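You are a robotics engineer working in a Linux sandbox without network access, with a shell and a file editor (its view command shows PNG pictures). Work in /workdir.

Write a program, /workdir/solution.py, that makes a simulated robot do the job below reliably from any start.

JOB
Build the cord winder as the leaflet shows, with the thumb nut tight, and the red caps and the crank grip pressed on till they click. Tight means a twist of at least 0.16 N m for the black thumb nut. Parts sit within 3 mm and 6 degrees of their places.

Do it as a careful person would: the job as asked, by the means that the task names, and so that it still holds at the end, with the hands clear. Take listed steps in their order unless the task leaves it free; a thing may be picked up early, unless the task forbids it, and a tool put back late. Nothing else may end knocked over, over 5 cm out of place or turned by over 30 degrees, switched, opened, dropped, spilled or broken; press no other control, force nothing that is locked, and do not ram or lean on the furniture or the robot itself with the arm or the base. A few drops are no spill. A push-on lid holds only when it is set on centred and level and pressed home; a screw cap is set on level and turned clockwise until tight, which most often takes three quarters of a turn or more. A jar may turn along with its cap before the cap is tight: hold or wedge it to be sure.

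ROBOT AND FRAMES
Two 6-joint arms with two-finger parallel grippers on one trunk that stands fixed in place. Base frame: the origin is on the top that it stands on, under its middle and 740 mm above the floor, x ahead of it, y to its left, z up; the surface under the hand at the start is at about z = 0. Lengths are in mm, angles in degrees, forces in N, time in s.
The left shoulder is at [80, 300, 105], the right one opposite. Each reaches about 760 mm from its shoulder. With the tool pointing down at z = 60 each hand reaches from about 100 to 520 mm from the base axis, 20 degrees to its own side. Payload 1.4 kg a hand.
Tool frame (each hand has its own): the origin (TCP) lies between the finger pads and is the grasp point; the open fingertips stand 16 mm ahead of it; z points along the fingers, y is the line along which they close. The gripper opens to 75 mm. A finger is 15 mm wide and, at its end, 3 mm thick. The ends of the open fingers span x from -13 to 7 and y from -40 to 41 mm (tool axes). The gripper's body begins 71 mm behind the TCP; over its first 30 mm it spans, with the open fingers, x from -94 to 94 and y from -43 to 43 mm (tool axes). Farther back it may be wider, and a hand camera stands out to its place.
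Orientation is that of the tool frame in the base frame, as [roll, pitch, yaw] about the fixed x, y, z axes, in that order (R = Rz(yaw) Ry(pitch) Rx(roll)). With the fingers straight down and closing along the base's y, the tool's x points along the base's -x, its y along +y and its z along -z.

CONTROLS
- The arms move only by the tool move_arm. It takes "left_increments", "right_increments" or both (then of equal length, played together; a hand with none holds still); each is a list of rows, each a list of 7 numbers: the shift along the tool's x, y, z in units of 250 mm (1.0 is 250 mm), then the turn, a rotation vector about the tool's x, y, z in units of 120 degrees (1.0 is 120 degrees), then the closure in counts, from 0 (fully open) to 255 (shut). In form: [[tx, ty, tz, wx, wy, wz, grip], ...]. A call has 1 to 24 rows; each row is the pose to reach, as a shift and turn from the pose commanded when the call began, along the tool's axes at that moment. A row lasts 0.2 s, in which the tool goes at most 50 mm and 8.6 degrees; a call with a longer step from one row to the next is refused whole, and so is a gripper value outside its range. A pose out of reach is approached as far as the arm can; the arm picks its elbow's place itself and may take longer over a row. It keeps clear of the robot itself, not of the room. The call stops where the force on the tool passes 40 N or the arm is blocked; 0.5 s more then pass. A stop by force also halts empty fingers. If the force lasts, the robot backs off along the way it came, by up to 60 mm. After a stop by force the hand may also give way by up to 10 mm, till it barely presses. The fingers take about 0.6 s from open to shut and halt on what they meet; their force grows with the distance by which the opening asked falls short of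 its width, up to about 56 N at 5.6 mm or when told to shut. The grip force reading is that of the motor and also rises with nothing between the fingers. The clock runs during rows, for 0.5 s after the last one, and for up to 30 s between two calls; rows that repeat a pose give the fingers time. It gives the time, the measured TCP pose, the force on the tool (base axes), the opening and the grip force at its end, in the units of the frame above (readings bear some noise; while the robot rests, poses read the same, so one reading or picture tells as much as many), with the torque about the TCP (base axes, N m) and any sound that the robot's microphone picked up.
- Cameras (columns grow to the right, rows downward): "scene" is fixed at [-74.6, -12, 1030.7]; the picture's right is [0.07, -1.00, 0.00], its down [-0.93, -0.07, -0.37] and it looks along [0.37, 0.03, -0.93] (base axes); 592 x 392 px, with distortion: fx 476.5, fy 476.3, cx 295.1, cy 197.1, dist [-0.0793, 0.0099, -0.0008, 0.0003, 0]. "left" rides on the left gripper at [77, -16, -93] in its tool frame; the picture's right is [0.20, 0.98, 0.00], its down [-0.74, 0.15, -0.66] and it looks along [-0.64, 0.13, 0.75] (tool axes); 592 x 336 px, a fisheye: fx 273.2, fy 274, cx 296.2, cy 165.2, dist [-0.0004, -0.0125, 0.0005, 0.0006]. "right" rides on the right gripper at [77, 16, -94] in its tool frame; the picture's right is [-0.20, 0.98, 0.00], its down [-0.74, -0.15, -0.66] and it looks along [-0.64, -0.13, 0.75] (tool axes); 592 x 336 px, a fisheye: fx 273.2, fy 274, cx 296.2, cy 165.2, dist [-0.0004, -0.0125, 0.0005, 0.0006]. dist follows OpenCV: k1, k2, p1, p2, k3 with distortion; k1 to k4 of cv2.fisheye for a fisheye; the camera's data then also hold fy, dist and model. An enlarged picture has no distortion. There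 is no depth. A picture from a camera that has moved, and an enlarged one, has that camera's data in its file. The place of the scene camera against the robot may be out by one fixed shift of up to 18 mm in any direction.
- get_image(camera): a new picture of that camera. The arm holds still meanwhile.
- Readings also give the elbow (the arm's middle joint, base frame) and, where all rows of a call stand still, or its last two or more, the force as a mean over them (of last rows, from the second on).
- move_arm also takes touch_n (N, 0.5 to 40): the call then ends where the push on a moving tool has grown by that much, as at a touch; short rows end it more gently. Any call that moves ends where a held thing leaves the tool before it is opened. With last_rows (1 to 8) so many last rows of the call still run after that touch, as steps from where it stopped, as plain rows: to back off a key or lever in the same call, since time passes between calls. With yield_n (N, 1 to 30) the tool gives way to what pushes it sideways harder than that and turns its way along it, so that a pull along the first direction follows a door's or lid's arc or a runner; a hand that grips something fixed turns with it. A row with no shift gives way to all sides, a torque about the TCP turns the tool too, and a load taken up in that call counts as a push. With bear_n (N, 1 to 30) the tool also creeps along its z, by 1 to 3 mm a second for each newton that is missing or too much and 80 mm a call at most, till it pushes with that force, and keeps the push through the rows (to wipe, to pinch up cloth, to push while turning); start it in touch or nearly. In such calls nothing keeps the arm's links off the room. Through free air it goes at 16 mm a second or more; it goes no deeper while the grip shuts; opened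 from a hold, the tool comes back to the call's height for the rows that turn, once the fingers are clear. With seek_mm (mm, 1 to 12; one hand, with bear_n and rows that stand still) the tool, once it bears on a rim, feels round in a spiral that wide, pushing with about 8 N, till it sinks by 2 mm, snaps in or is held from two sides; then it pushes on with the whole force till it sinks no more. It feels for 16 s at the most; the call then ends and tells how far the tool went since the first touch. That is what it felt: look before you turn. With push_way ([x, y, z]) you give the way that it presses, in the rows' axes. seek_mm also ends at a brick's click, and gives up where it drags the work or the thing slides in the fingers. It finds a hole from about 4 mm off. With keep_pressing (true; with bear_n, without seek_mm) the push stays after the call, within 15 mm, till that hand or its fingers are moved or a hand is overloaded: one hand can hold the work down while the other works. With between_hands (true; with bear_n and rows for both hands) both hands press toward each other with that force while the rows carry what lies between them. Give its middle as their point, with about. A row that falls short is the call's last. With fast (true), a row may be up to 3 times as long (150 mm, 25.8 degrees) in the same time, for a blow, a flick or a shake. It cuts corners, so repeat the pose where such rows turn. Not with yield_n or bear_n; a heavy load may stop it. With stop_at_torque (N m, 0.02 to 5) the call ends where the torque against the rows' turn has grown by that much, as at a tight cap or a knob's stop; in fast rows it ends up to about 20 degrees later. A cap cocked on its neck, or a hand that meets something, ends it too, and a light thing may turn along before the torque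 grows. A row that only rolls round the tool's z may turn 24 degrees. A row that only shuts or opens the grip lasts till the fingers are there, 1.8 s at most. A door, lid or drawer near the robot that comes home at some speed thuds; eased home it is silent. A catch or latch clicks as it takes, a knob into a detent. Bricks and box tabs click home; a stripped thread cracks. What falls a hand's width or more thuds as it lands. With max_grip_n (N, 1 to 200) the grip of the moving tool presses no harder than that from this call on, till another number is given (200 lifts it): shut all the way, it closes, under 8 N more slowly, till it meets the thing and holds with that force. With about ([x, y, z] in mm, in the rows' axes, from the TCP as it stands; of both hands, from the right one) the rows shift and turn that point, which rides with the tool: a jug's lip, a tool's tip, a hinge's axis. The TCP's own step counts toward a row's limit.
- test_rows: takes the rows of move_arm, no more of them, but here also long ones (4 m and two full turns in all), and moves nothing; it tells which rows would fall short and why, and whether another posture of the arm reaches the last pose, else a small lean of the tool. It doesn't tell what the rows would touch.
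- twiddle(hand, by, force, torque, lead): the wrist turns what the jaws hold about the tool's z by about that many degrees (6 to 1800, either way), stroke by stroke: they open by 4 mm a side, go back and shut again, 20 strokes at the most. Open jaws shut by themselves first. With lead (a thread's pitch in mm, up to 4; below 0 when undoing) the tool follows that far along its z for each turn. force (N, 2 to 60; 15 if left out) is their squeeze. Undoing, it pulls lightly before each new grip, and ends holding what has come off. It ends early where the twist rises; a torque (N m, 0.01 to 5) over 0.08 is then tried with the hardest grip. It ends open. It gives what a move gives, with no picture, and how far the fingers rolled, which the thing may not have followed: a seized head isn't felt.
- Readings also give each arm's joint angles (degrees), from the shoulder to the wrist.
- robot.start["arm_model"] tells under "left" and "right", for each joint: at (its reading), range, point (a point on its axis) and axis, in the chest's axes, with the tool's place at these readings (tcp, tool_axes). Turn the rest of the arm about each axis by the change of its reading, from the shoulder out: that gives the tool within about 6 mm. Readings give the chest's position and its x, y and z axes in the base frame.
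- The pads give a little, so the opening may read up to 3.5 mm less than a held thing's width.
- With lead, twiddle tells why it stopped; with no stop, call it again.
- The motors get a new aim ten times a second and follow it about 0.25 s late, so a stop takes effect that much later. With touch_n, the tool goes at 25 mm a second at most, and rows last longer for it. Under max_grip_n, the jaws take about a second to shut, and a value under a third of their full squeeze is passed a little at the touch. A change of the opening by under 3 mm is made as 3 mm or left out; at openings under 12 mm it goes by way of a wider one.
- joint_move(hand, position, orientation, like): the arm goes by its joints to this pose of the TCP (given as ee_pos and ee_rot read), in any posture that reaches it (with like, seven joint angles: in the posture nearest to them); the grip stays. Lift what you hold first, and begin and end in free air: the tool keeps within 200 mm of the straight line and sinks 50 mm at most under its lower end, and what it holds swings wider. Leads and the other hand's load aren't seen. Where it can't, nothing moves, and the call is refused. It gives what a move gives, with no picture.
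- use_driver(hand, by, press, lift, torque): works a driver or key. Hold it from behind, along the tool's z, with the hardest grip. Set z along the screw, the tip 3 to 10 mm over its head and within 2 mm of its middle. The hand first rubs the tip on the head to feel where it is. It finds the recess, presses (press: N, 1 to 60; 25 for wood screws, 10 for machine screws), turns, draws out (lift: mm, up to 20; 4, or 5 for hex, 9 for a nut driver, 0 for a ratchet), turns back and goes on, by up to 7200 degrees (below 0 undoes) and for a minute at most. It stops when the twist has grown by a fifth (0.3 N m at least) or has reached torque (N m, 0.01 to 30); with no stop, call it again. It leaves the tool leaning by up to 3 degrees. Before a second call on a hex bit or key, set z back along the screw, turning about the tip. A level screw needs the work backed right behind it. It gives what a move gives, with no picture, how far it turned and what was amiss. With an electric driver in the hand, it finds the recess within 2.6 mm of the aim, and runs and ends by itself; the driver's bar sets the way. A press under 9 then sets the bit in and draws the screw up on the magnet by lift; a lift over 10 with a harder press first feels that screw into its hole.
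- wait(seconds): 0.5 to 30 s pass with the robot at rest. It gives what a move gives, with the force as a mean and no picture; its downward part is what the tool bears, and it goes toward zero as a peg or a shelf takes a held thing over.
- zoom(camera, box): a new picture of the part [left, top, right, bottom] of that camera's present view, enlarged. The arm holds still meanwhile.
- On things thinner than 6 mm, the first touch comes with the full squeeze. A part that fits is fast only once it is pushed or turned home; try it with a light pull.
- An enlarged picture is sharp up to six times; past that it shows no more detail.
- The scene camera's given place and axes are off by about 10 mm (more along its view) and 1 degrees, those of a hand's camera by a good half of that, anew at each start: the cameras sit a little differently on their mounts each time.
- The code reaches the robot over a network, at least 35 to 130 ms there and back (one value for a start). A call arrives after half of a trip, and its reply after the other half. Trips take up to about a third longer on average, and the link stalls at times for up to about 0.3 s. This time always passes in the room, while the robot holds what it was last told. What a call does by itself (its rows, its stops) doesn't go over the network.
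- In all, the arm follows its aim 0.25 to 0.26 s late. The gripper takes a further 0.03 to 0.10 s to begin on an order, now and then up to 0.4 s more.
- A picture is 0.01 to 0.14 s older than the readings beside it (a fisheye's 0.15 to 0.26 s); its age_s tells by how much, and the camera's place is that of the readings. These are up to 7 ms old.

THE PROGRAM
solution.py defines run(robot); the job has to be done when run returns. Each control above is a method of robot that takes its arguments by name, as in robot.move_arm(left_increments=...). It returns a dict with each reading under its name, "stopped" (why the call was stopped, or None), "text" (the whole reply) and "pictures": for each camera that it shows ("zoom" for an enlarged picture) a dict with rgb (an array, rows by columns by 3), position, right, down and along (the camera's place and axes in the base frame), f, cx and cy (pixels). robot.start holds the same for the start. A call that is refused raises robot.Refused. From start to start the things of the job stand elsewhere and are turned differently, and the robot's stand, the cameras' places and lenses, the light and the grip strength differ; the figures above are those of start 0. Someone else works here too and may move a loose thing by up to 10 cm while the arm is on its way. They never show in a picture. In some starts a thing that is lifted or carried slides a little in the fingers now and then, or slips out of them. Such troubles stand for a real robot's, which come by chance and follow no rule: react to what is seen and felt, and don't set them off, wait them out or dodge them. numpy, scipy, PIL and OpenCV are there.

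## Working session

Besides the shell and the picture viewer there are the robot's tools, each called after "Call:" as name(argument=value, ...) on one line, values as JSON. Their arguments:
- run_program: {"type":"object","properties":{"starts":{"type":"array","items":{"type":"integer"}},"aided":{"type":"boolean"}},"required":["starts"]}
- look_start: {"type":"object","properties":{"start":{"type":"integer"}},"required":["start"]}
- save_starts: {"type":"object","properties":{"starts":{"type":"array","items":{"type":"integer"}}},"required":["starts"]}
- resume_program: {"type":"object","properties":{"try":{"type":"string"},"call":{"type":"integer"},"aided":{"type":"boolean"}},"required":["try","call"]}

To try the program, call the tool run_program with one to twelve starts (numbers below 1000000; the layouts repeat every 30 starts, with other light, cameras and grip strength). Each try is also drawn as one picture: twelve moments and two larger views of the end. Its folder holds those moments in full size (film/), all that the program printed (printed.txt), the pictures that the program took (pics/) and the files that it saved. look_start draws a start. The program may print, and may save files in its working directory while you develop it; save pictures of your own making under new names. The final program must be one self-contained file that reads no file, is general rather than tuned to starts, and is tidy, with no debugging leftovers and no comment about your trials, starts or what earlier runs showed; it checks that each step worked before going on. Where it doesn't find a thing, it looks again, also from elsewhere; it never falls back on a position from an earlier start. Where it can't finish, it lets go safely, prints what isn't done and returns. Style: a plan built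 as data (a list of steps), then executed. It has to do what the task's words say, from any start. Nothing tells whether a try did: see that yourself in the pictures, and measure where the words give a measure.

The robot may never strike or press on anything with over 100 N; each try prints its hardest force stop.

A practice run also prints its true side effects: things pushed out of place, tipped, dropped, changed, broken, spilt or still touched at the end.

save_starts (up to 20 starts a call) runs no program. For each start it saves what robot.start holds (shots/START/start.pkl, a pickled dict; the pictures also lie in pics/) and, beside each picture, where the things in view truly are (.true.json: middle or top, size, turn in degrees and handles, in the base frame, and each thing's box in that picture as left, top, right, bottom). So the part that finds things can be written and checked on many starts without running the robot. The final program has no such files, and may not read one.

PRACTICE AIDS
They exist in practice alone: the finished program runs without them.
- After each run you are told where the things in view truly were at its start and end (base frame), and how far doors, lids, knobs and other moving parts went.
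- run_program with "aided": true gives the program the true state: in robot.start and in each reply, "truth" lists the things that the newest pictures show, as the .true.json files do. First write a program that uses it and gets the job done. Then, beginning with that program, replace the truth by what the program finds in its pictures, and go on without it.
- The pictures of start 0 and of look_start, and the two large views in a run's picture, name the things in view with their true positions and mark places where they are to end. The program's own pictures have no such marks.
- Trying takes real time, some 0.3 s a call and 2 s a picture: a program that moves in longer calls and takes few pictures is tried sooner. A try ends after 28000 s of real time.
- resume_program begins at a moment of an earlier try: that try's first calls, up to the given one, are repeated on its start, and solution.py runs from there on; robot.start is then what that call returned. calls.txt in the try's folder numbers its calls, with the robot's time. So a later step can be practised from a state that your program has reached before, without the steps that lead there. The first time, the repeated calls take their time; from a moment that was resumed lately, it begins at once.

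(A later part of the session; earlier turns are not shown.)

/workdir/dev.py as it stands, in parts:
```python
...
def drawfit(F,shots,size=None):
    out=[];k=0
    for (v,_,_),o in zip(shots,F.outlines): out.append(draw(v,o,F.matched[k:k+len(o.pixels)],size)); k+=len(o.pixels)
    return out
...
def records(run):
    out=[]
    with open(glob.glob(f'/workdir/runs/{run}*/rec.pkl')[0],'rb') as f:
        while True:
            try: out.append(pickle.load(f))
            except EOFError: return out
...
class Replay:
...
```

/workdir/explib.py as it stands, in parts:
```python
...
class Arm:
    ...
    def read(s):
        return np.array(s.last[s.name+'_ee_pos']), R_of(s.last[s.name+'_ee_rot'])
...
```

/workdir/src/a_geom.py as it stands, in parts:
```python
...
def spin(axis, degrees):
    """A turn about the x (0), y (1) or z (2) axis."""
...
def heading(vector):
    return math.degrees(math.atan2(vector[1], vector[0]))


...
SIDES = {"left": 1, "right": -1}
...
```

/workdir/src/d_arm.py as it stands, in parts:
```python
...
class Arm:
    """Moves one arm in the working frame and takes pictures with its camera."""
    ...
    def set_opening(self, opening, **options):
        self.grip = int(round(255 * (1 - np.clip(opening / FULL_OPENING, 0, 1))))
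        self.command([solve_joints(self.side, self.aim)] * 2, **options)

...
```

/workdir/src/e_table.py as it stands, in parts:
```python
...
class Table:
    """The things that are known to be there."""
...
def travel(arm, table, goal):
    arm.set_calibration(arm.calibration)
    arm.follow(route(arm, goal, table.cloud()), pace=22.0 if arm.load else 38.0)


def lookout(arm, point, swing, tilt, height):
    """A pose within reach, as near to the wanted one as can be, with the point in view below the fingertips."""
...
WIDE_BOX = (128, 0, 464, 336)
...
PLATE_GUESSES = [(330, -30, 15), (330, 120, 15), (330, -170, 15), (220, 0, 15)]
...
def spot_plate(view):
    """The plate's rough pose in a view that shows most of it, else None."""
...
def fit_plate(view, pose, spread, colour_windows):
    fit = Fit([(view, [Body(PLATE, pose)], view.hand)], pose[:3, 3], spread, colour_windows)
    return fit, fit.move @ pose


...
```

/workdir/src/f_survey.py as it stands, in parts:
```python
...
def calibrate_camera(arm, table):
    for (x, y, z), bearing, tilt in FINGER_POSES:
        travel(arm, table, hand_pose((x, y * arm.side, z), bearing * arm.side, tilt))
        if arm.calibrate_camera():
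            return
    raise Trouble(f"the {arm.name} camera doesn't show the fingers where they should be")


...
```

View /workdir/tmp/a.png

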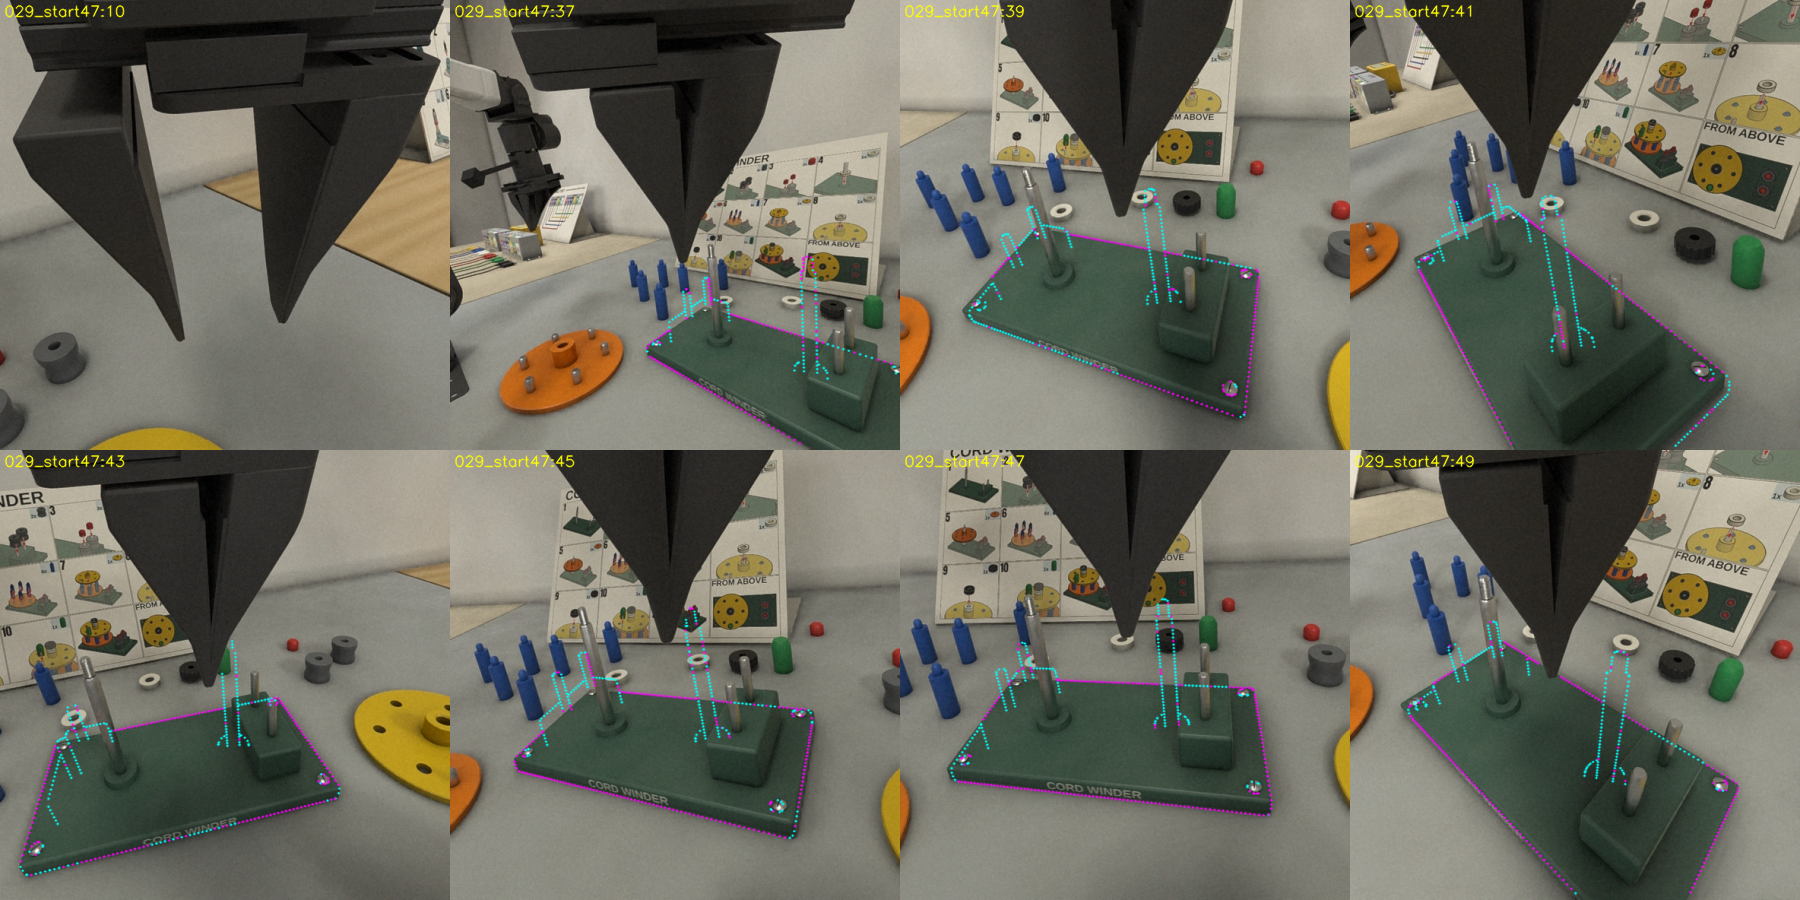

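```bash
cd /workdir && cat src/c_vision.py
```

```text
# ------------------------------------------------------------------ pictures

def ramp(values, zero, one):
    return np.clip((values - zero) / (one - zero), 0, 1)


# How much a pixel looks like each colour, from the logarithms of its red and blue over its
# green and of its brightness, all against the grey of the table.
COLOURS = {
    "red": lambda r, b, v: ramp(r, 0.4, 0.9) * ramp(b, -0.6, -0.35),
    "orange": lambda r, b, v: ramp(r, 0.25, 0.4) * ramp(b, -0.4, -0.75),
    "yellow": lambda r, b, v: ramp(r, 0.42, 0.3) * ramp(r, -0.25, -0.1) * ramp(b, -0.45, -0.9),
    "blue": lambda r, b, v: ramp(b, 0.2, 0.45) * ramp(r, -0.1, -0.3),
    "green": lambda r, b, v: ramp(r, -0.45, -0.7) * ramp(b, -0.33, -0.5),
    "plate": lambda r, b, v: ramp(r, -0.1, -0.24) * ramp(b, 0.1, 0.0) * ramp(b, -0.65, -0.45),
    "white": lambda r, b, v: ramp(v, 0.04, 0.16) * ramp(np.hypot(r, b), 0.3, 0.2),
    "grey": lambda r, b, v: ramp(v, -0.15, -0.35) * ramp(v, -1.7, -1.3) * ramp(np.hypot(r, b), 0.3, 0.18),
    "black": lambda r, b, v: ramp(v, -0.6, -1.0) * ramp(np.hypot(r, b), 0.4, 0.25),
}


def table_grey(rgb):
    """The logarithm of the table's colour in a picture that shows much of it."""
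    logs = np.log(rgb[::4, ::4].reshape(-1, 3) + 4.0)
    plain = logs[(np.ptp(logs, axis=1) < 0.3) & (logs[:, 1] > math.log(70))]
    return np.median(plain, axis=0)


def sample(image, pixels):
    """The image at an array of (column, row) places."""
    flat = np.nan_to_num(pixels.reshape(-1, 2)).astype(np.float32)
    padded = np.resize(flat, (len(flat) // 512 + 1, 512, 2))
    values = cv2.remap(image, padded, None, cv2.INTER_LINEAR, borderMode=cv2.BORDER_REPLICATE)
    return values.reshape(-1, *image.shape[2:])[:len(flat)].reshape(pixels.shape[:-1] + image.shape[2:])


class View:
    """An enlarged picture, the pose of its camera and the bodies of the hand that carries it."""

    def __init__(self, picture, camera, hand, grey):
        self.image = cv2.GaussianBlur(picture["rgb"].astype(np.float32), (0, 0), 0.8)
        self.focal, self.middle = picture["f"], np.array([picture["cx"], picture["cy"]])
        self.size = np.array(self.image.shape[1::-1])
        self.camera, self.hand, self.grey, self.maps = camera, hand, grey, {}

    def local(self, points):
        return (points - self.camera[:3, 3]) @ self.camera[:3, :3]

    def project(self, points):
        local = self.local(points)
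        return self.focal * local[..., :2] / np.maximum(local[..., 2:], 1e-3) + self.middle

    def rays(self, pixels):
        flat = (np.atleast_2d(pixels) - self.middle) / self.focal
        return unit(np.c_[flat, np.ones(len(flat))] @ self.camera[:3, :3].T)

    def shows(self, pixels, border=0):
        return np.all((pixels > border) & (pixels < self.size - 1 - border), axis=-1)

    def scale(self, points):
        """Pixels to a millimetre at these points; none behind the camera."""
        depth = self.local(points)[..., 2]
        return self.focal / np.maximum(depth, 20) * (depth > 20)

    def near(self, body, others, reach=10.0):
        """Those of the others that may lie before or behind the body, or within reach of that."""
        def box(corners, margin):
            pixels = self.project(corners)
            return pixels.min(0) - margin, pixels.max(0) + margin

        low, high = box(body.corners(), reach * self.scale(body.pose[:3, 3]))
        boxes = [box(other.corners(), 0) for other in others]
        return [other for other, (first, last) in zip(others, boxes) if np.all((first < high) & (last > low))]

    def clarity(self, body, others):
        """How well the view shows the body: its scale, lessened by what is hidden or out of the picture."""
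        points = body.cloud()
        points = points[::len(points) // 60 + 1]
        pixels = self.project(points)
        if not self.shows(pixels).any():
            return 0.0
        reach = self.cast(self.near(body, others + self.hand), pixels)[0]
        seen = self.shows(pixels, 4) & (reach > np.linalg.norm(points - self.camera[:3, 3], axis=1) - 3)
        return self.scale(points).mean() * seen.mean() ** 4

    def colour(self, name):
        """For each pixel, how much it looks like the named colour (0 to 1)."""
        if name not in self.maps:
            logs = np.log(self.image + 4) - self.grey
            red, blue, value = logs[..., 0] - logs[..., 1], logs[..., 2] - logs[..., 1], logs[..., 1]
            if name in ("white", "grey"):
                value = value - self.shade(value, np.hypot(red, blue))
            self.maps[name] = COLOURS[name](red, blue, value).astype(np.float32)
        return self.maps[name]

    def shade(self, value, tint):
        """The slowly changing brightness of the bare table."""
        bare = ((tint < 0.1) & (value > -0.45) & (value < 0.2))[::8, ::8].astype(np.float32)
        width = max(6.0, self.focal / 80)
        total = cv2.GaussianBlur(bare * value[::8, ::8].astype(np.float32), (0, 0), width)
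        return cv2.resize(total / (cv2.GaussianBlur(bare, (0, 0), width) + 0.02), tuple(self.size))

    def cover(self, bodies, grow=0):
        """A mask of the pixels that the bodies take up."""
        mask = np.zeros(self.image.shape[:2], np.uint8)
        for body in bodies:
            for solid in body.solids:
                points = carry(body.pose, solid.points)
                points = points[self.local(points)[:, 2] > 5]
                if len(points) > 2:
                    corners = np.clip(self.project(points), -20000, 20000).round().astype(np.int32)
                    cv2.fillConvexPoly(mask, cv2.convexHull(corners), 1)
        return cv2.dilate(mask, np.ones((2 * grow + 1, 2 * grow + 1), np.uint8))

    def cast(self, bodies, pixels):
        """For each pixel, the distance to the first solid behind it and that solid's number."""
        rays = self.rays(pixels)
        reach, owner, number = np.full(len(rays), np.inf), np.full(len(rays), -1), 0
        for body in bodies:
            origin, turned = carry(inverse(body.pose), self.camera[:3, 3]), rays @ body.pose[:3, :3]
            for solid in body.solids:
                run = solid.entry(origin, turned) - (2.5 if solid.colour == "hole" else 0)
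                owner[run < reach] = number
                reach = np.minimum(reach, run)
                number += 1
        return reach, owner


class Outline:
    """Places on the edges of the targets that a view should show, with their outward normals."""

    def __init__(self, view, targets, others, gap=4.0):
        solids = [(body, solid) for body in targets + others for solid in body.solids]
        own = sum(len(body.solids) for body in targets)
        rows = np.vstack([np.empty((0, 8))] + [self.trace(view, body, solid, number, gap)
                                               for number, (body, solid) in enumerate(solids[:own])
                                               if solid.colour])
        rows = rows[view.shows(view.project(rows[:, :3]), 4) & (view.local(rows[:, :3])[:, 2] > 10)]
        pixels, normals = view.project(rows[:, :3]), rows[:, 3:5]
        reach, owner = view.cast(targets + others, np.vstack([pixels - normals, pixels + 2 * normals]))
        colours = np.array([solid.colour or "" for _, solid in solids] + ["none"])
        inner, outer = colours[owner].reshape(2, -1)
        behind = reach[len(rows):] - np.linalg.norm(rows[:, :3] - view.camera[:3, 3], axis=1)
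        crease = (rows[:, 6] > 0) & (owner[len(rows):] == rows[:, 5])
        border = (behind > 2) | ((inner != outer) & (behind > -3) & (owner[len(rows):] < own))
        keep = (owner[:len(rows)] == rows[:, 5]) & (crease | ((rows[:, 6] == 0) & border))
        self.points, self.normals, self.pixels = rows[keep, :3], normals[keep], pixels[keep]
        self.solid, self.edge = rows[keep, 5].astype(int), rows[keep, 7]
        self.inner, self.outer = inner[keep], outer[keep]

    @staticmethod
    def trace(view, body, solid, number, gap):
        eye = carry(inverse(body.pose), view.camera[:3, 3])
        facing = (solid.faces[:, :3] @ eye + solid.faces[:, 3] > 0)[solid.edge_faces]
        crease = facing.all(1)
        chosen = np.flatnonzero((facing[:, 0] != facing[:, 1]) | (crease & solid.creased))
        first, second = solid.points[solid.edges[chosen].T]
        across = np.cross(unit(first - eye), unit(second - eye))
        lengths = view.focal * np.linalg.norm(across, axis=1)
        starts = np.r_[0, np.cumsum(lengths)]
        marks = np.arange(gap / 2, starts[-1], gap)
        edge = np.searchsorted(starts, marks) - 1
        along = (marks - starts[edge]) / lengths[edge]
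        points = first[edge] + (second - first)[edge] * along[:, None]
        outward = across[edge] * np.sign(np.sum(across[edge] * (points - solid.centre), axis=1))[:, None]
        normals = unit((outward @ body.pose[:3, :3].T @ view.camera[:3, :3])[:, :2])
        return np.c_[carry(body.pose, points), normals, np.full(len(marks), number),
                     crease[chosen][edge], chosen[edge] + along]

    def profiles(self, image, steps):
        """The image along each normal, averaged a little along the edge."""
        lines = self.pixels[:, None] + self.normals[:, None] * steps[:, None]
        tangents = (self.normals[:, ::-1] * [-1, 1])[:, None]
        return sum(sample(image, lines + tangents * side) for side in (-1.5, 0, 1.5)) / 3

    def offsets(self, view, window, by_colour):
        """How far out the picture's edge lies at each place, and whether one was found there."""
        pitch = max(0.5, window / 12)
        steps = np.arange(-round(window / pitch) - 2, round(window / pitch) + 3) * pitch
        if by_colour:
            strength = np.zeros((len(self.pixels), len(steps) - 4))
            for name in set(self.inner) & set(COLOURS):
                chosen = (self.inner == name) & (self.outer != name)
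                level = self.profiles(view.colour(name), steps)[chosen]
                strength[chosen] = level[:, :-4] - level[:, 4:]
            least = 0.2
        else:
            level = self.profiles(view.image, steps)
            strength = np.linalg.norm(level[:, 4:] - level[:, :-4], axis=2)
            least = 3.0 + 0.02 * level.mean(axis=(1, 2))
        steps = steps[2:-2]
        before, at, after = strength[:, :-2], strength[:, 1:-1], strength[:, 2:]
        merit = np.where((at >= before) & (at > after), at * np.exp(-(steps[1:-1] / window) ** 2), 0)
        best = np.arange(len(merit)), merit.argmax(1)
        bend = np.minimum(before[best] - 2 * at[best] + after[best], -1e-6)
        fine = np.clip(0.5 * (before[best] - after[best]) / bend, -0.5, 0.5)
        return steps[1:-1][best[1]] + fine * pitch, (merit[best] > 0) & (at[best] > least)

    def gradients(self, view):
        """Pixels along each normal for a millimetre's shift of its place."""
        local = view.local(self.points)
        away = -np.sum(self.normals * local[:, :2], axis=1) / local[:, 2]
        return (view.focal / local[:, 2:] * np.c_[self.normals, away]) @ view.camera[:3, :3].T


def narrowing(widest):
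    """Windows for the rounds of a fit, from the widest down to a few pixels."""
    return [widest * 0.64 ** k for k in range(8) if widest * 0.64 ** k > 4]


# How much larger or smaller than its model a solid may look at close range.
SLACK = 0.15


class Fit:
    """The rigid move that brings targets onto their edges in one or more views.

    shots: (view, targets, others) each; spread: how far the move about centre may go (mm for
    the shift, degrees for the turn); windows: pixels searched in each round, first by colour
    and then by contrast; axes: a pose along whose axes the spread is given; slack: how much
    larger or smaller than its model each solid may look (mm).
    """

    def __init__(self, shots, centre, spread, colour_windows=(), windows=(5, 4, 3, 2.5, 2, 2), axes=np.eye(4),
                 slack=0.01):
        self.centre, self.move = centre, np.eye(4)
        turned = np.kron(np.eye(2), axes[:3, :3])
        prior = turned @ np.diag(1 / np.r_[spread[:3], np.radians(spread[3:])] ** 2) @ turned.T
        rounds = [(window, True) for window in colour_windows] + [(window, False) for window in windows]
        for window, by_colour in rounds:
            slopes, offsets, found, noise = self.measure(shots, window, by_colour)
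            step, pull = np.zeros((2, slopes.shape[1]))
            stiffness = np.eye(len(step)) / slack ** 2
            stiffness[:6, :6], pull[:6] = prior, prior @ step_of(self.move, centre)
            for limit in window * np.array([1.2, 0.9, 0.7]):
                misfit = offsets - slopes @ step
                weights = found * np.clip(1 - (misfit / limit) ** 2, 0, 1) ** 2 / noise ** 2
                information = slopes.T @ (slopes * weights[:, None])
                step = np.linalg.solve(information + stiffness, slopes.T @ (weights * offsets) - pull)
            self.move = motion(step[:6], carry(self.move, centre)) @ self.move
        self.information, self.count = information[:6, :6], len(found)
        self.matched = found & (np.abs(offsets - slopes @ step) < 1.2 * noise)
        self.quality = self.matched.sum() / (self.count + 5.0)

    def measure(self, shots, window, by_colour):
        columns, self.outlines = [], []
        for view, targets, others in shots:
            outline = Outline(view, [body.moved(self.move) for body in targets], others)
            gradients = outline.gradients(view)
            scales = np.linalg.norm(gradients, axis=1)
            growth = np.eye(sum(len(body.solids) for body in targets))[outline.solid] * scales[:, None]
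            slopes = np.c_[gradients, np.cross(outline.points - carry(self.move, self.centre), gradients), growth]
            noise = np.hypot(0.3 * window, 0.06 * scales)
            columns.append((slopes, *outline.offsets(view, window, by_colour), noise))
            self.outlines.append(outline)
        return [np.concatenate(column) for column in zip(*columns)]


def search(view, targets, others, centre, reach, level):
    """The shift, within reach, at which the targets best match the view in edges and colour.

    With level the shift is horizontal, else square to the line of sight.
    """
    outline = Outline(view, targets, others)
    if len(outline.pixels) < 12:
        return np.eye(4)
    scale = view.focal / view.local(centre)[2]
    coarse = max(1, round(np.ptp(outline.pixels, axis=0).max() / 60))
    half = int(reach * scale / coarse) + 1

    def shrunk(image):
        image = image[:view.size[1] // coarse * coarse, :view.size[0] // coarse * coarse]
        return cv2.resize(image, None, fx=1 / coarse, fy=1 / coarse, interpolation=cv2.INTER_AREA)

    hidden = shrunk(view.cover(view.hand, coarse).astype(np.float32)) > 0

    def total(image, pixels):
        image = cv2.copyMakeBorder(np.where(hidden, 0.3, image), *[half + 4] * 4, cv2.BORDER_CONSTANT, value=0.3)
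        cells = np.round((pixels + 0.5) / coarse - 0.5).astype(int) + 4
        return sum(image[y:y + 2 * half + 1, x:x + 2 * half + 1] for x, y in cells)

    logs = shrunk(np.log(view.image + 12))
    across, down = cv2.Sobel(logs, -1, 1, 0) / 8, cv2.Sobel(logs, -1, 0, 1) / 8
    slopes = [np.linalg.norm(math.cos(angle) * across + math.sin(angle) * down, axis=2)
              for angle in np.arange(6) * math.pi / 6]
    facing = np.round(np.arctan2(outline.normals[:, 1], outline.normals[:, 0]) * 6 / math.pi).astype(int) % 6
    score = np.zeros((2 * half + 1, 2 * half + 1))
    for k in range(6):
        edges = np.tanh(np.maximum(slopes[k] - 0.7 * slopes[k - 3], 0) / 0.06)
        score += total(edges + cv2.dilate(edges, np.ones((3, 3))), outline.pixels[facing == k])
    for name in set(outline.inner) & set(COLOURS):
        chosen = (outline.inner == name) & (outline.outer != name)
        colour, inward = shrunk(view.colour(name)), 2.5 * coarse * outline.normals[chosen]
        score += 1.5 * total(colour, outline.pixels[chosen] - inward)
        score += total(1 - colour, outline.pixels[chosen] + inward)
    row, column = np.unravel_index(score.argmax(), score.shape)
    ray = view.rays(view.project(centre) + coarse * np.array([column - half, row - half]))[0]
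    offset = centre - view.camera[:3, 3]
    run = offset[2] / min(ray[2], -0.05) if level else np.linalg.norm(offset)
    return shift(*(run * ray - offset))
```

```bash
cd /workdir && cat src/d_arm.py src/b_shapes.py
```

```text
# ------------------------------------------------------------------ one arm

# How far each joint trails its command while it slides (degrees).
JOINT_LAG = np.array([0.15, 0.45, 0.4, 0.3, 0.22, 0.2])
# The stiffness of each joint's servo (N m a radian).
JOINT_STIFFNESS = np.array([80, 80, 80, 11, 11, 11])
# How far a joint is sent back before a small move, so that it doesn't stick (degrees).
RUN_UP = 1.3
# How far the arm's calibration may go: its stand (shift, turn), joints 2 to 6, the hand (shift, turn)
# and the lean of its foot.
CALIBRATION_SPREAD = np.array([60, 60, 5, 20, 1, 1, 3, 3, 3, 1.5, 1.5, 2, 0.3, 0.3, 0.3, 0.4, 1.2])


class Trouble(Exception):
    """A step didn't work out; the text says what was seen or felt."""


class Arm:
    """Moves one arm in the working frame and takes pictures with its camera."""

    def __init__(self, robot, name):
        self.robot, self.name, self.side = robot, name, SIDES[name]
        self.reply, self.lens = robot.start, robot.start["pictures"][name]
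        self.aim, self.rest = self.reading(), self.joints
        self.bias, self.grip, self.heard = np.zeros(6), 0, ""
        camera = shift(*self.lens["position"])
        axes = np.array([self.lens[axis] for axis in ("right", "down", "along")]).T
        camera[:3, :3] = Rotation.from_matrix(axes).as_matrix()
        self.set_mount(inverse(self.aim) @ camera)
        self.grey = table_grey(self.lens["rgb"])
        self.set_calibration(np.zeros(len(CALIBRATION_SPREAD)))
        self.load = None

    def set_mount(self, mount):
        self.mount, self.solids = mount, PALM + camera_solids(mount)

    def set_calibration(self, values):
        self.calibration = values
        foot = np.array([60, 300 * self.side, 0])
        leaning = motion(np.radians([0, 0, 0, *values[15:], 0]), foot)
        self.stand = inverse(shift(*values[:3]) @ spin(2, values[3])) @ leaning
        self.foot = carry(self.stand, foot)[:2]
        self.offsets = np.r_[0, values[4:9]]
        self.hand = motion(np.r_[values[9:12], np.radians(values[12:15])], np.zeros(3))

    def correct(self, move, view):
        """Takes the arm, and the view that it has just taken, to be off by this move hereabouts."""
        self.stand = move @ self.stand
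        view.camera, view.hand = move @ view.camera, [body.moved(move) for body in view.hand]

    def reading(self):
        pose = shift(*self.reply[self.name + "_ee_pos"])
        pose[:3, :3] = Rotation.from_euler("xyz", self.reply[self.name + "_ee_rot"], degrees=True).as_matrix()
        return pose

    @property
    def joints(self):
        return solve_joints(self.side, self.reading())

    @property
    def opening(self):
        return self.reply[self.name + "_width"]

    @property
    def tool(self):
        return self.tool_at(self.joints)

    def tool_at(self, q):
        return self.stand @ links(self.side, q + self.offsets)[-1] @ self.hand

    def joints_for(self, tool):
        return solve_joints(self.side, inverse(self.stand) @ tool @ inverse(self.hand)) - self.offsets

    def bearing_to(self, point):
        """The direction in which the arm points when it reaches for the point."""
        return heading(point[:2] - self.foot)

    def reach_to(self, point):
        return np.linalg.norm(point[:2] - self.foot)

    def rows(self, poses):
        steps = [step_of(inverse(self.aim) @ pose, np.zeros(3)) for pose in poses]
        return {self.name + "_increments":
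                [[*(step[:3] / 250).tolist(), *(np.degrees(step[3:]) / 120).tolist(), self.grip] for step in steps]}

    def unfolded(self, joints):
        """Whether the arm keeps clear of itself at these joint angles, with some to spare."""
        poses = [links(self.side, q + [0, -1.5, 1.5, 0, 0, 0])[-1] for q in joints if q[2] > 122]
        return not poses or "fall short" not in self.robot.test_rows(**self.rows(poses))["text"]

    def command(self, path, **options):
        """Sends the joint angles of the path as rows. A stop on torque is told; any other is trouble."""
        poses = [links(self.side, q)[-1] for q in path]
        for first in range(0, len(poses), 24):
            self.reply = self.robot.move_arm(**self.rows(poses[first:first + 24]), **options)
            self.heard += str(self.reply.get("heard") or "")
            self.aim = poses[first:first + 24][-1]
            dbg('HEARD', self.reply["heard"]) if self.reply.get("heard") else None
            stopped = self.reply["stopped"] or ("out of reach" in self.reply["text"] and "out of reach")
            if stopped:
                dbg('STOPPED', stopped, self.opening, self.heard, self.tool[:3, 3], self.reply['text'] if 'reach' in stopped else '')
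                self.aim, self.rest = self.reading(), self.joints
                if "torque grew" in stopped:
                    return False
                raise Trouble(f"the {self.name} arm was stopped: {stopped}")
        return True

    def follow(self, waypoints, pace=30.0, free=True, **options):
        """Goes through joint waypoints by at most pace mm a row, making up for the joints' lag."""
        start = self.joints
        path, last = [], solve_joints(self.side, self.aim)
        for before, q in zip([start] + waypoints, waypoints):
            goal = q + self.bias + JOINT_LAG * np.clip((q - before) / 0.25, -1, 1)
            path += self.between(last, goal, pace)
            last = goal
        self.rest = waypoints[-1] + self.bias
        done = self.command(path + [last], **options)
        if done and free:
            moved = np.abs(waypoints[-1] - ([start] + waypoints)[-2]) > 0.8
            error = np.clip(waypoints[-1] - self.joints, -1.5, 1.5)
            self.bias = np.clip(self.bias + np.where(moved, 0.2, 0.05) * error, -0.7, 0.7)
        return done

    def relax(self):
        """Stops pushing: the aim comes back to where the arm is."""
        self.follow([self.joints], free=False)

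    def nudge(self, turns):
        """Turns some joints by small angles while the others stay."""
        self.rest = self.rest + turns
        goal = self.rest + JOINT_LAG * np.sign(turns)
        self.command([goal - RUN_UP * np.sign(turns)] * 3 + [goal] * 2)

    def plunge(self, point, depth):
        """Lowers a point that rides with the tool by a turn of the shoulder alone."""
        shoulder = np.eye(6)[1]
        start, self.rest = self.rest, self.rest - shoulder * depth / self.slopes(point)[2, 1]
        way = self.rest - start + shoulder * JOINT_LAG
        self.command([start + way * share for share in (0, 0.25, 0.45, 0.65, 0.85, 1, 1)])

    def push(self, point, force):
        """Sets the servos so that a point of the tool, which is in touch, pushes with this force (N)."""
        torques = force @ np.degrees(self.slopes(point)) / 1000
        goal = self.rest + np.degrees(torques / JOINT_STIFFNESS)
        self.command(self.between(solve_joints(self.side, self.aim), goal, 5.0) + [goal])

    def slopes(self, point):
        """How far a point that rides with the tool goes for a degree of each joint."""
        q, local = self.joints, carry(inverse(self.tool), point)
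        return np.array([carry(self.tool_at(q + turn), local) - point for turn in np.eye(6)]).T

    def between(self, first, last, pace):
        """Evenly spaced joint angles after first and up to last, no row longer than pace."""
        count = 1
        while True:
            path = [first + (last - first) * k / count for k in range(count + 1)]
            poses = [links(self.side, q)[-1] for q in path]
            steps = np.array([step_of(inverse(a) @ b, np.zeros(3)) for a, b in zip(poses, poses[1:])])
            longest = max(np.linalg.norm(steps[:, :3], axis=1).max() / pace,
                          np.degrees(np.linalg.norm(steps[:, 3:], axis=1).max()) / min(8.0, 2 + pace / 4))
            if longest <= 1:
                return path[1:]
            count = max(count + 1, int(count * longest))

    def line(self, goal, pace=10.0, free=True, **options):
        """Takes the tool straight to the goal."""
        start = self.tool
        step = step_of(goal @ inverse(start), start[:3, 3])
        count = int(max(np.linalg.norm(step[:3]) / 25, np.degrees(np.linalg.norm(step[3:])) / 8)) + 1
        waypoints = [self.joints_for(motion(step * k / count, start[:3, 3]) @ start) for k in range(1, count + 1)]
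        if min(map(joint_room, waypoints)) < -3:
            raise Trouble(f"the {self.name} arm can't reach that far")
        return self.follow(waypoints, pace, free, **options)

    def settle(self, goal, within, tries=4):
        """Goes to the goal and corrects till the tool is within so many mm of it."""
        for _ in range(tries):
            self.line(goal)
            if np.linalg.norm(self.tool[:3, 3] - goal[:3, 3]) < within:
                return

    def set_opening(self, opening, **options):
        self.grip = int(round(255 * (1 - np.clip(opening / FULL_OPENING, 0, 1))))
        self.command([solve_joints(self.side, self.aim)] * 2, **options)

    def grips(self, kind):
        return abs(self.opening + 1 - kind.width) < 3

    def pixels(self, points):
        """Where points of the working frame lie in the camera's plain picture."""
        local = carry(inverse(self.tool @ self.mount), np.atleast_2d(points))
        angle = np.minimum(np.arctan2(np.hypot(local[:, 0], local[:, 1]), local[:, 2]), 1.3)
        bent = angle * (1 + np.polyval([*self.lens["dist"][::-1], 0], angle ** 2))
        flat = unit(local[:, :2]) * bent[:, None]
        return flat * [self.lens["f"], self.lens["fy"]] + [self.lens["cx"], self.lens["cy"]]

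    def view(self, box):
        """An enlarged picture of the box."""
        reply = self.robot.zoom(camera=self.name, box=[float(edge) for edge in box])
        tool = self.tool
        hand = fingers(tool, self.opening) + [Body(PALM, tool)]
        return View(reply["pictures"]["zoom"], tool @ self.mount, hand, self.grey)

    def view_of(self, points, margin=8.0):
        """An enlarged picture that takes in the points, as far as the camera sees them."""
        size = np.array(self.lens["rgb"].shape[1::-1])
        pixels = np.clip(self.pixels(points), 0, size)
        low, high = pixels.min(0), pixels.max(0)
        half = np.clip((high - low).max() / 2 + margin, 45, size[1] / 2)
        middle = np.clip((low + high) / 2, half, size - half)
        return self.view(np.r_[middle - half, middle + half])

    def calibrate_camera(self):
        """Finds the camera's place on the hand from pictures of the fingers; tells whether it has."""
        views = []
        for opening in (FULL_OPENING, FULL_OPENING / 2):
            self.set_opening(opening)
            views.append(self.view((150, 70, 440, 336)))
        self.grey = table_grey(views[0].image)
        for view in views:
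            view.grey = self.grey
        tool, shots = self.tool, []
        for view in views:
            to_last = views[-1].camera @ inverse(view.camera)
            view.camera = views[-1].camera
            shots.append((view, [body.moved(to_last) for body in view.hand[:2]], []))
        fit = Fit(shots, views[-1].camera[:3, 3], [8, 8, 8, 0.5, 0.5, 0.5], (60, 45, 30, 20, 14, 10, 7))
        dbg('camera', self.name, 'q %.2f' % fit.quality)
        if fit.quality > 0.5:
            self.set_mount(inverse(fit.move @ tool) @ tool @ self.mount)
        return fit.quality > 0.5


# ------------------------------------------------------------------ the things of the job

SHAFT, SHAFT_TOP = (0.0, 55.0), 140.8
PINS, PIN_TOP = [(21.0, -85.0), (-21.0, -85.0)], 86.2
DISC_TOP = 8.0
STUDS, STUD_TOP = around(52.0, 30), 23.5
CRANK, CRANK_TOP = (-60.6, 0.0), 26.5

PLATE = [
    Solid(block((-64.9, -130, -1.5), (64.9, 130, 15.1), 4.2), "plate"),
    Solid(block((-41.9, -105.2, 5), (41.9, -64.8, 46.4), 3.4), "plate"),
    Solid(lathe([(14.9, 8), (14.9, 20.4)], SHAFT), "plate"),
    Solid(lathe([(6, 10), (6, 126), (5.3, 126.7)], SHAFT), "steel"),
    Solid(lathe([(3.9, 110), (3.9, SHAFT_TOP - 0.7), (3.2, SHAFT_TOP)], SHAFT), "steel"),
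    *[Solid(lathe([(4, 35), (4, PIN_TOP - 0.7), (3.3, PIN_TOP)], at), "steel") for at in PINS],
    *[Solid(lathe([(4.8, 15), (4.3, 16.2), (2.2, 17.4)], (x, y)), "steel") for x in (-54, 54) for y in (-119, 119)],
]
LEAFLET_WIDTH, LEAFLET_LEAN = 424.0, shift(z=3) @ spin(1, 30)
LEAFLET = [Solid(carry(LEAFLET_LEAN, block((-2, -215, -3), (2, 215, 303))))]


def disc(colour, hub_top):
    return [Solid(lathe([(74.3, 0), (75, 0.7), (75, DISC_TOP - 0.7), (74.3, DISC_TOP)]), colour),
            Solid(lathe([(15, 2), (15, hub_top - 0.7), (14.3, hub_top)]), colour), hole(6.4, hub_top)]


class Kind:
    """A kind of loose part. It stands on z = 0 and is gripped where it is width wide, with the
    fingertips at the height tips."""

    def __init__(self, name, count, width, tips, solids):
        self.name, self.count, self.width, self.tips, self.solids = name, count, width, tips, solids
        corners = np.vstack([solid.points for solid in solids])
        self.radius, self.height = np.hypot(*corners[:, :2].T).max(), corners[:, 2].max()
        self.colour = solids[0].colour
        self.marks = [solid for solid in solids if np.hypot(*solid.centre[:2]) > 5]


ROLLER = Kind("grey roller", 2, 34, 10, [
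    Solid(lathe([(16.8, 0), (17, 0.2), (17, 6.7), (15, 15.01)]), "grey"),
    Solid(lathe([(15, 14.99), (17, 23.3), (17, 29.8), (16.8, 30)]), "grey", rim=29.8), hole(4.7, 29.3)])
CAP = Kind("red cap", 2, 18, 3, [Solid(lathe([(8.7, 0), (9, 0.3), (9, 12.4), (6.8, 16)]), "red")])
RING = Kind("white ring", 2, 30, 1.5, [
    Solid(lathe([(14.4, 0), (15, 0.6), (15, 9.4), (14.4, 10)]), "white", rim=10), hole(7.6, 10)])
PEG = Kind("blue peg", 6, 20, 26, [
    Solid(lathe([(10, 0), (10, 50)]), "blue"), Solid(lathe([(5.1, 45), (5.1, 58.5), (3.05, 62)]), "blue")])
NUT = Kind("black thumb nut", 1, 35, 5, [
    Solid(lathe([(16.55, 7), (16.55, 18)]), "black", rim=18), Solid(lathe([(17.1, 6), (17.1, 16.3)]), "black"),
    Solid(lathe([(10, 0), (10, 7)]), "black"), hole(4.3, 18)])
GRIP = Kind("green crank grip", 1, 22, 12, [Solid(lathe([(10.8, 0), (11, 0.2), (11, 33), (8, 40)]), "green")])
ORANGE = Kind("orange disc", 1, 30, 12, disc("orange", 32) + [
    Solid(lathe([(5, 2), (5, STUD_TOP - 3.3), (3.4, STUD_TOP)], at), "steel") for at in STUDS])
YELLOW = Kind("yellow disc", 1, 30, 11, disc("yellow", 28) + [hole(5.7, DISC_TOP, at) for at in STUDS] + [
    Solid(lathe([(3.6, 2), (3.6, CRANK_TOP - 0.8), (3, CRANK_TOP)], CRANK), "steel")])
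KINDS = [ORANGE, YELLOW, PEG, GRIP, CAP, NUT, ROLLER, RING]


# ------------------------------------------------------------------ the hands

# Cross-sections of the finger on the +y side, from its tip to its root.
FINGER_SECTIONS = np.array([
    [(5.97, 0, 16), (5.97, 3.01, 16), (-6.66, 0, 15.32), (-6.66, 2.6, 15.32)],
    [(6.25, 0.6, -10.65), (6.25, 7.39, -10.65), (-30.26, 1.12, -10.39), (-30.26, 5, -10.39)],
    [(6.66, 1.44, -47.82), (6.66, 22.47, -47.82), (-56.21, 2.48, -42.4), (-56.21, 8, -42.4)],
    [(6.01, 1.76, -61.94), (6.01, 24.4, -61.94), (-64.34, 3.28, -61.43), (-64.34, 20.4, -61.43)]])
FINGERS = {side: [Solid(FINGER_SECTIONS[k:k + 2].reshape(-1, 3) * [1, side, 1], "black" if k < 2 else None)
                  for k in range(3)] + [Solid(block((-94, side * 12 - 13, -80), (9, side * 12 + 13, -57)))]
           for side in (1, -1)}
# The web from the back of each finger to its slide, which the camera doesn't see.
WEBS = {side: [Solid(np.array([(-30, 0, -8), (-30, 6, -8), (-94, 0, -54), (-94, 25, -54), (-30, 0, -57), (-30, 25, -57)])
                     * [1, side, 1])] for side in (1, -1)}
PALM = [Solid(block((-95, -46, -97), (9, 46, -62))), Solid(block((-95, -30, -200), (-13, 30, -95), 12))]
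WRIST_MOTOR = Solid(block((-45, -35, -33), (98, 35, 110), 15))
FULL_OPENING = 75.0


def fingers(tool, opening, shapes=FINGERS):
    return [Body(shapes[side], tool @ shift(y=side * opening / 2)) for side in (1, -1)]


def camera_solids(mount):
    """The camera at its place on the hand, and the bar that holds it."""
    case = carry(mount, block((-16, -16, -34), (16, 16, 3)))
    bar = np.vstack([carry(mount, block((-9, -9, -34), (9, 9, -20))), block((-20, -10, -144), (-10, 10, -126))])
    return [Solid(case), Solid(bar)]
```

```bash
cd /workdir && cat > t23.py <<'EOF'
exec(open('/workdir/dev.py').read())
def dbg(*a): pass
out=[]
def find_plate(arm):
    x,y,z=PLATE_GUESSES[0]
    travel(arm, Table(), lookout(arm, (x, y * arm.side, z), 0, 35, 195))
    view = arm.view(WIDE_BOX); pose = spot_plate(view)
    fits = [fit_plate(view, pose @ spin(2, turn), [25, 25, 20, 5, 5, 6], (40, 30, 22, 15, 10, 7, 5)) for turn in (0, 180)]
    print(run, arm.name, ' | '.join('q %.2f steel %.2f n %d'%(f.quality, f.matched[f.outlines[0].inner=='steel'].mean(), (f.outlines[0].inner=='steel').sum()) for f,p in fits), fits[0][1][:3,3], '%.1f'%heading(fits[0][1][:2,0]))
    out.extend(drawfit(fits[0][0],[(view,0,0)],300)) if run in ('029_start47',) else None
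for run in sys.argv[1:]:
    R=records(run)
    robot=Replay(run); robot.rec=robot.rec[:60]; robot.stop=59 if len(robot.rec)>59 else len(robot.rec)-1
    arms,table=[Arm(robot,n) for n in SIDES],Table()
    for arm in arms: calibrate_camera(arm, table)
    arms[0].set_opening(0); find_plate(arms[0])
    zs=[i for i,r in enumerate(R[:60]) if r[0]=='zoom' and r[1]['camera']=='right']
    robot.n=zs[2]-3; arms[1].set_opening(0); find_plate(arms[1])
EOF
python3 t23.py $(ls runs | grep -E '^(027|029)')
```

```text
027_start10 left q 0.58 steel 0.51 n 70 | q 0.35 steel 0.19 n 96 [334.21 -93.55  25.52] 2.2
027_start10 right q 0.76 steel 0.71 n 117 | q 0.45 steel 0.23 n 112 [344.55 -62.99   2.1 ] -0.1
027_start11 left q 0.67 steel 0.59 n 100 | q 0.29 steel 0.13 n 102 [341.18 -47.89  -4.47] 2.0
027_start11 right q 0.48 steel 0.25 n 118 | q 0.44 steel 0.15 n 110 [332.86 -87.29  -3.65] 0.7
027_start12 left q 0.75 steel 0.69 n 68 | q 0.34 steel 0.24 n 96 [321.71 -93.56  26.09] -4.2
027_start12 right q 0.75 steel 0.67 n 116 | q 0.47 steel 0.25 n 124 [345.63 -62.26   1.92] -0.4
027_start13 left q 0.66 steel 0.56 n 64 | q 0.33 steel 0.17 n 95 [336.78 -74.99  15.4 ] 1.8
027_start13 right q 0.71 steel 0.77 n 98 | q 0.41 steel 0.19 n 112 [316.87 -36.44   4.62] 2.1
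027_start14 left q 0.64 steel 0.51 n 79 | q 0.33 steel 0.20 n 96 [340.52 -60.78   5.82] 6.3
027_start14 right q 0.79 steel 0.81 n 108 | q 0.44 steel 0.28 n 121 [313.49 -35.32   2.29] -0.4
027_start15 left q 0.77 steel 0.79 n 78 | q 0.35 steel 0.20 n 95 [315.78 -72.14   4.18] 0.7
027_start15 right q 0.69 steel 0.69 n 119 | q 0.40 steel 0.19 n 114 [332.22 -58.77  -3.18] -2.2
027_start16 left q 0.67 steel 0.56 n 82 | q 0.31 steel 0.18 n 61 [363.73 -41.91   0.88] 2.9
027_start16 right q 0.72 steel 0.64 n 107 | q 0.40 steel 0.22 n 109 [326.74 -27.93  17.05] 5.0
027_start17 left q 0.68 steel 0.46 n 79 | q 0.36 steel 0.14 n 98 [332.06 -73.89   2.99] -2.0
027_start17 right q 0.43 steel 0.25 n 115 | q 0.42 steel 0.17 n 110 [ 320.64 -103.9    -5.39] 2.7
027_start18 left q 0.76 steel 0.66 n 91 | q 0.30 steel 0.20 n 90 [337.18 -90.34  35.64] 1.1
027_start18 right q 0.71 steel 0.69 n 99 | q 0.41 steel 0.21 n 111 [335.17 -43.51   6.98] 2.1
027_start19 left q 0.73 steel 0.60 n 97 | q 0.32 steel 0.16 n 99 [336.28 -57.91  -0.01] 1.2
027_start19 right q 0.76 steel 0.75 n 125 | q 0.38 steel 0.18 n 112 [330.13 -62.01  -4.36] -2.1
029_start40 left q 0.61 steel 0.49 n 87 | q 0.32 steel 0.14 n 95 [334.42 -90.53  27.  ] 1.6
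029_start40 right q 0.82 steel 0.77 n 111 | q 0.48 steel 0.23 n 113 [344.46 -62.83   2.34] -0.1
029_start41 left q 0.71 steel 0.61 n 87 | q 0.33 steel 0.15 n 96 [341.77 -47.95  -4.37] 1.7
029_start41 right q 0.83 steel 0.77 n 121 | q 0.44 steel 0.17 n 109 [339.83 -76.    -9.52] -0.9
029_start42 left q 0.85 steel 0.75 n 77 | q 0.33 steel 0.18 n 99 [321.15 -95.14  27.06] -4.3
029_start42 right q 0.69 steel 0.51 n 122 | q 0.50 steel 0.28 n 122 [344.78 -61.91   1.93] -0.4
029_start43 left q 0.70 steel 0.56 n 82 | q 0.32 steel 0.19 n 81 [335.45 -72.72  14.46] -0.2
029_start43 right q 0.71 steel 0.67 n 89 | q 0.43 steel 0.21 n 108 [316.32 -35.32   3.91] 2.2
029_start45 left q 0.67 steel 0.48 n 82 | q 0.37 steel 0.21 n 96 [318.47 -76.18   2.12] 1.2
029_start45 right q 0.73 steel 0.67 n 116 | q 0.42 steel 0.22 n 115 [333.14 -58.73  -3.39] -2.2
029_start47 left q 0.81 steel 0.74 n 78 | q 0.31 steel 0.11 n 93 [329.44 -68.66   5.11] -2.4
029_start47 right q 0.43 steel 0.26 n 106 | q 0.43 steel 0.20 n 112 [ 319.51 -104.81   -3.76] 2.1
029_start48 left q 0.56 steel 0.43 n 69 | q 0.32 steel 0.21 n 77 [335.85 -94.75  37.63] 2.7
029_start48 right q 0.72 steel 0.67 n 98 | q 0.41 steel 0.21 n 112 [335.91 -43.64   8.34] 1.8
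029_start49 left q 0.62 steel 0.50 n 78 | q 0.38 steel 0.20 n 96 [336.13 -62.7    0.29] 3.0
029_start49 right q 0.79 steel 0.78 n 107 | q 0.46 steel 0.28 n 118 [329.35 -60.85  -2.59] -2.1
029_start64 left q 0.62 steel 0.44 n 71 | q 0.38 steel 0.19 n 95 [332.14 -75.87  11.88] 2.1
029_start64 right q 0.83 steel 0.86 n 101 | q 0.43 steel 0.19 n 109 [326.38 -62.03  -7.22] -1.3
```

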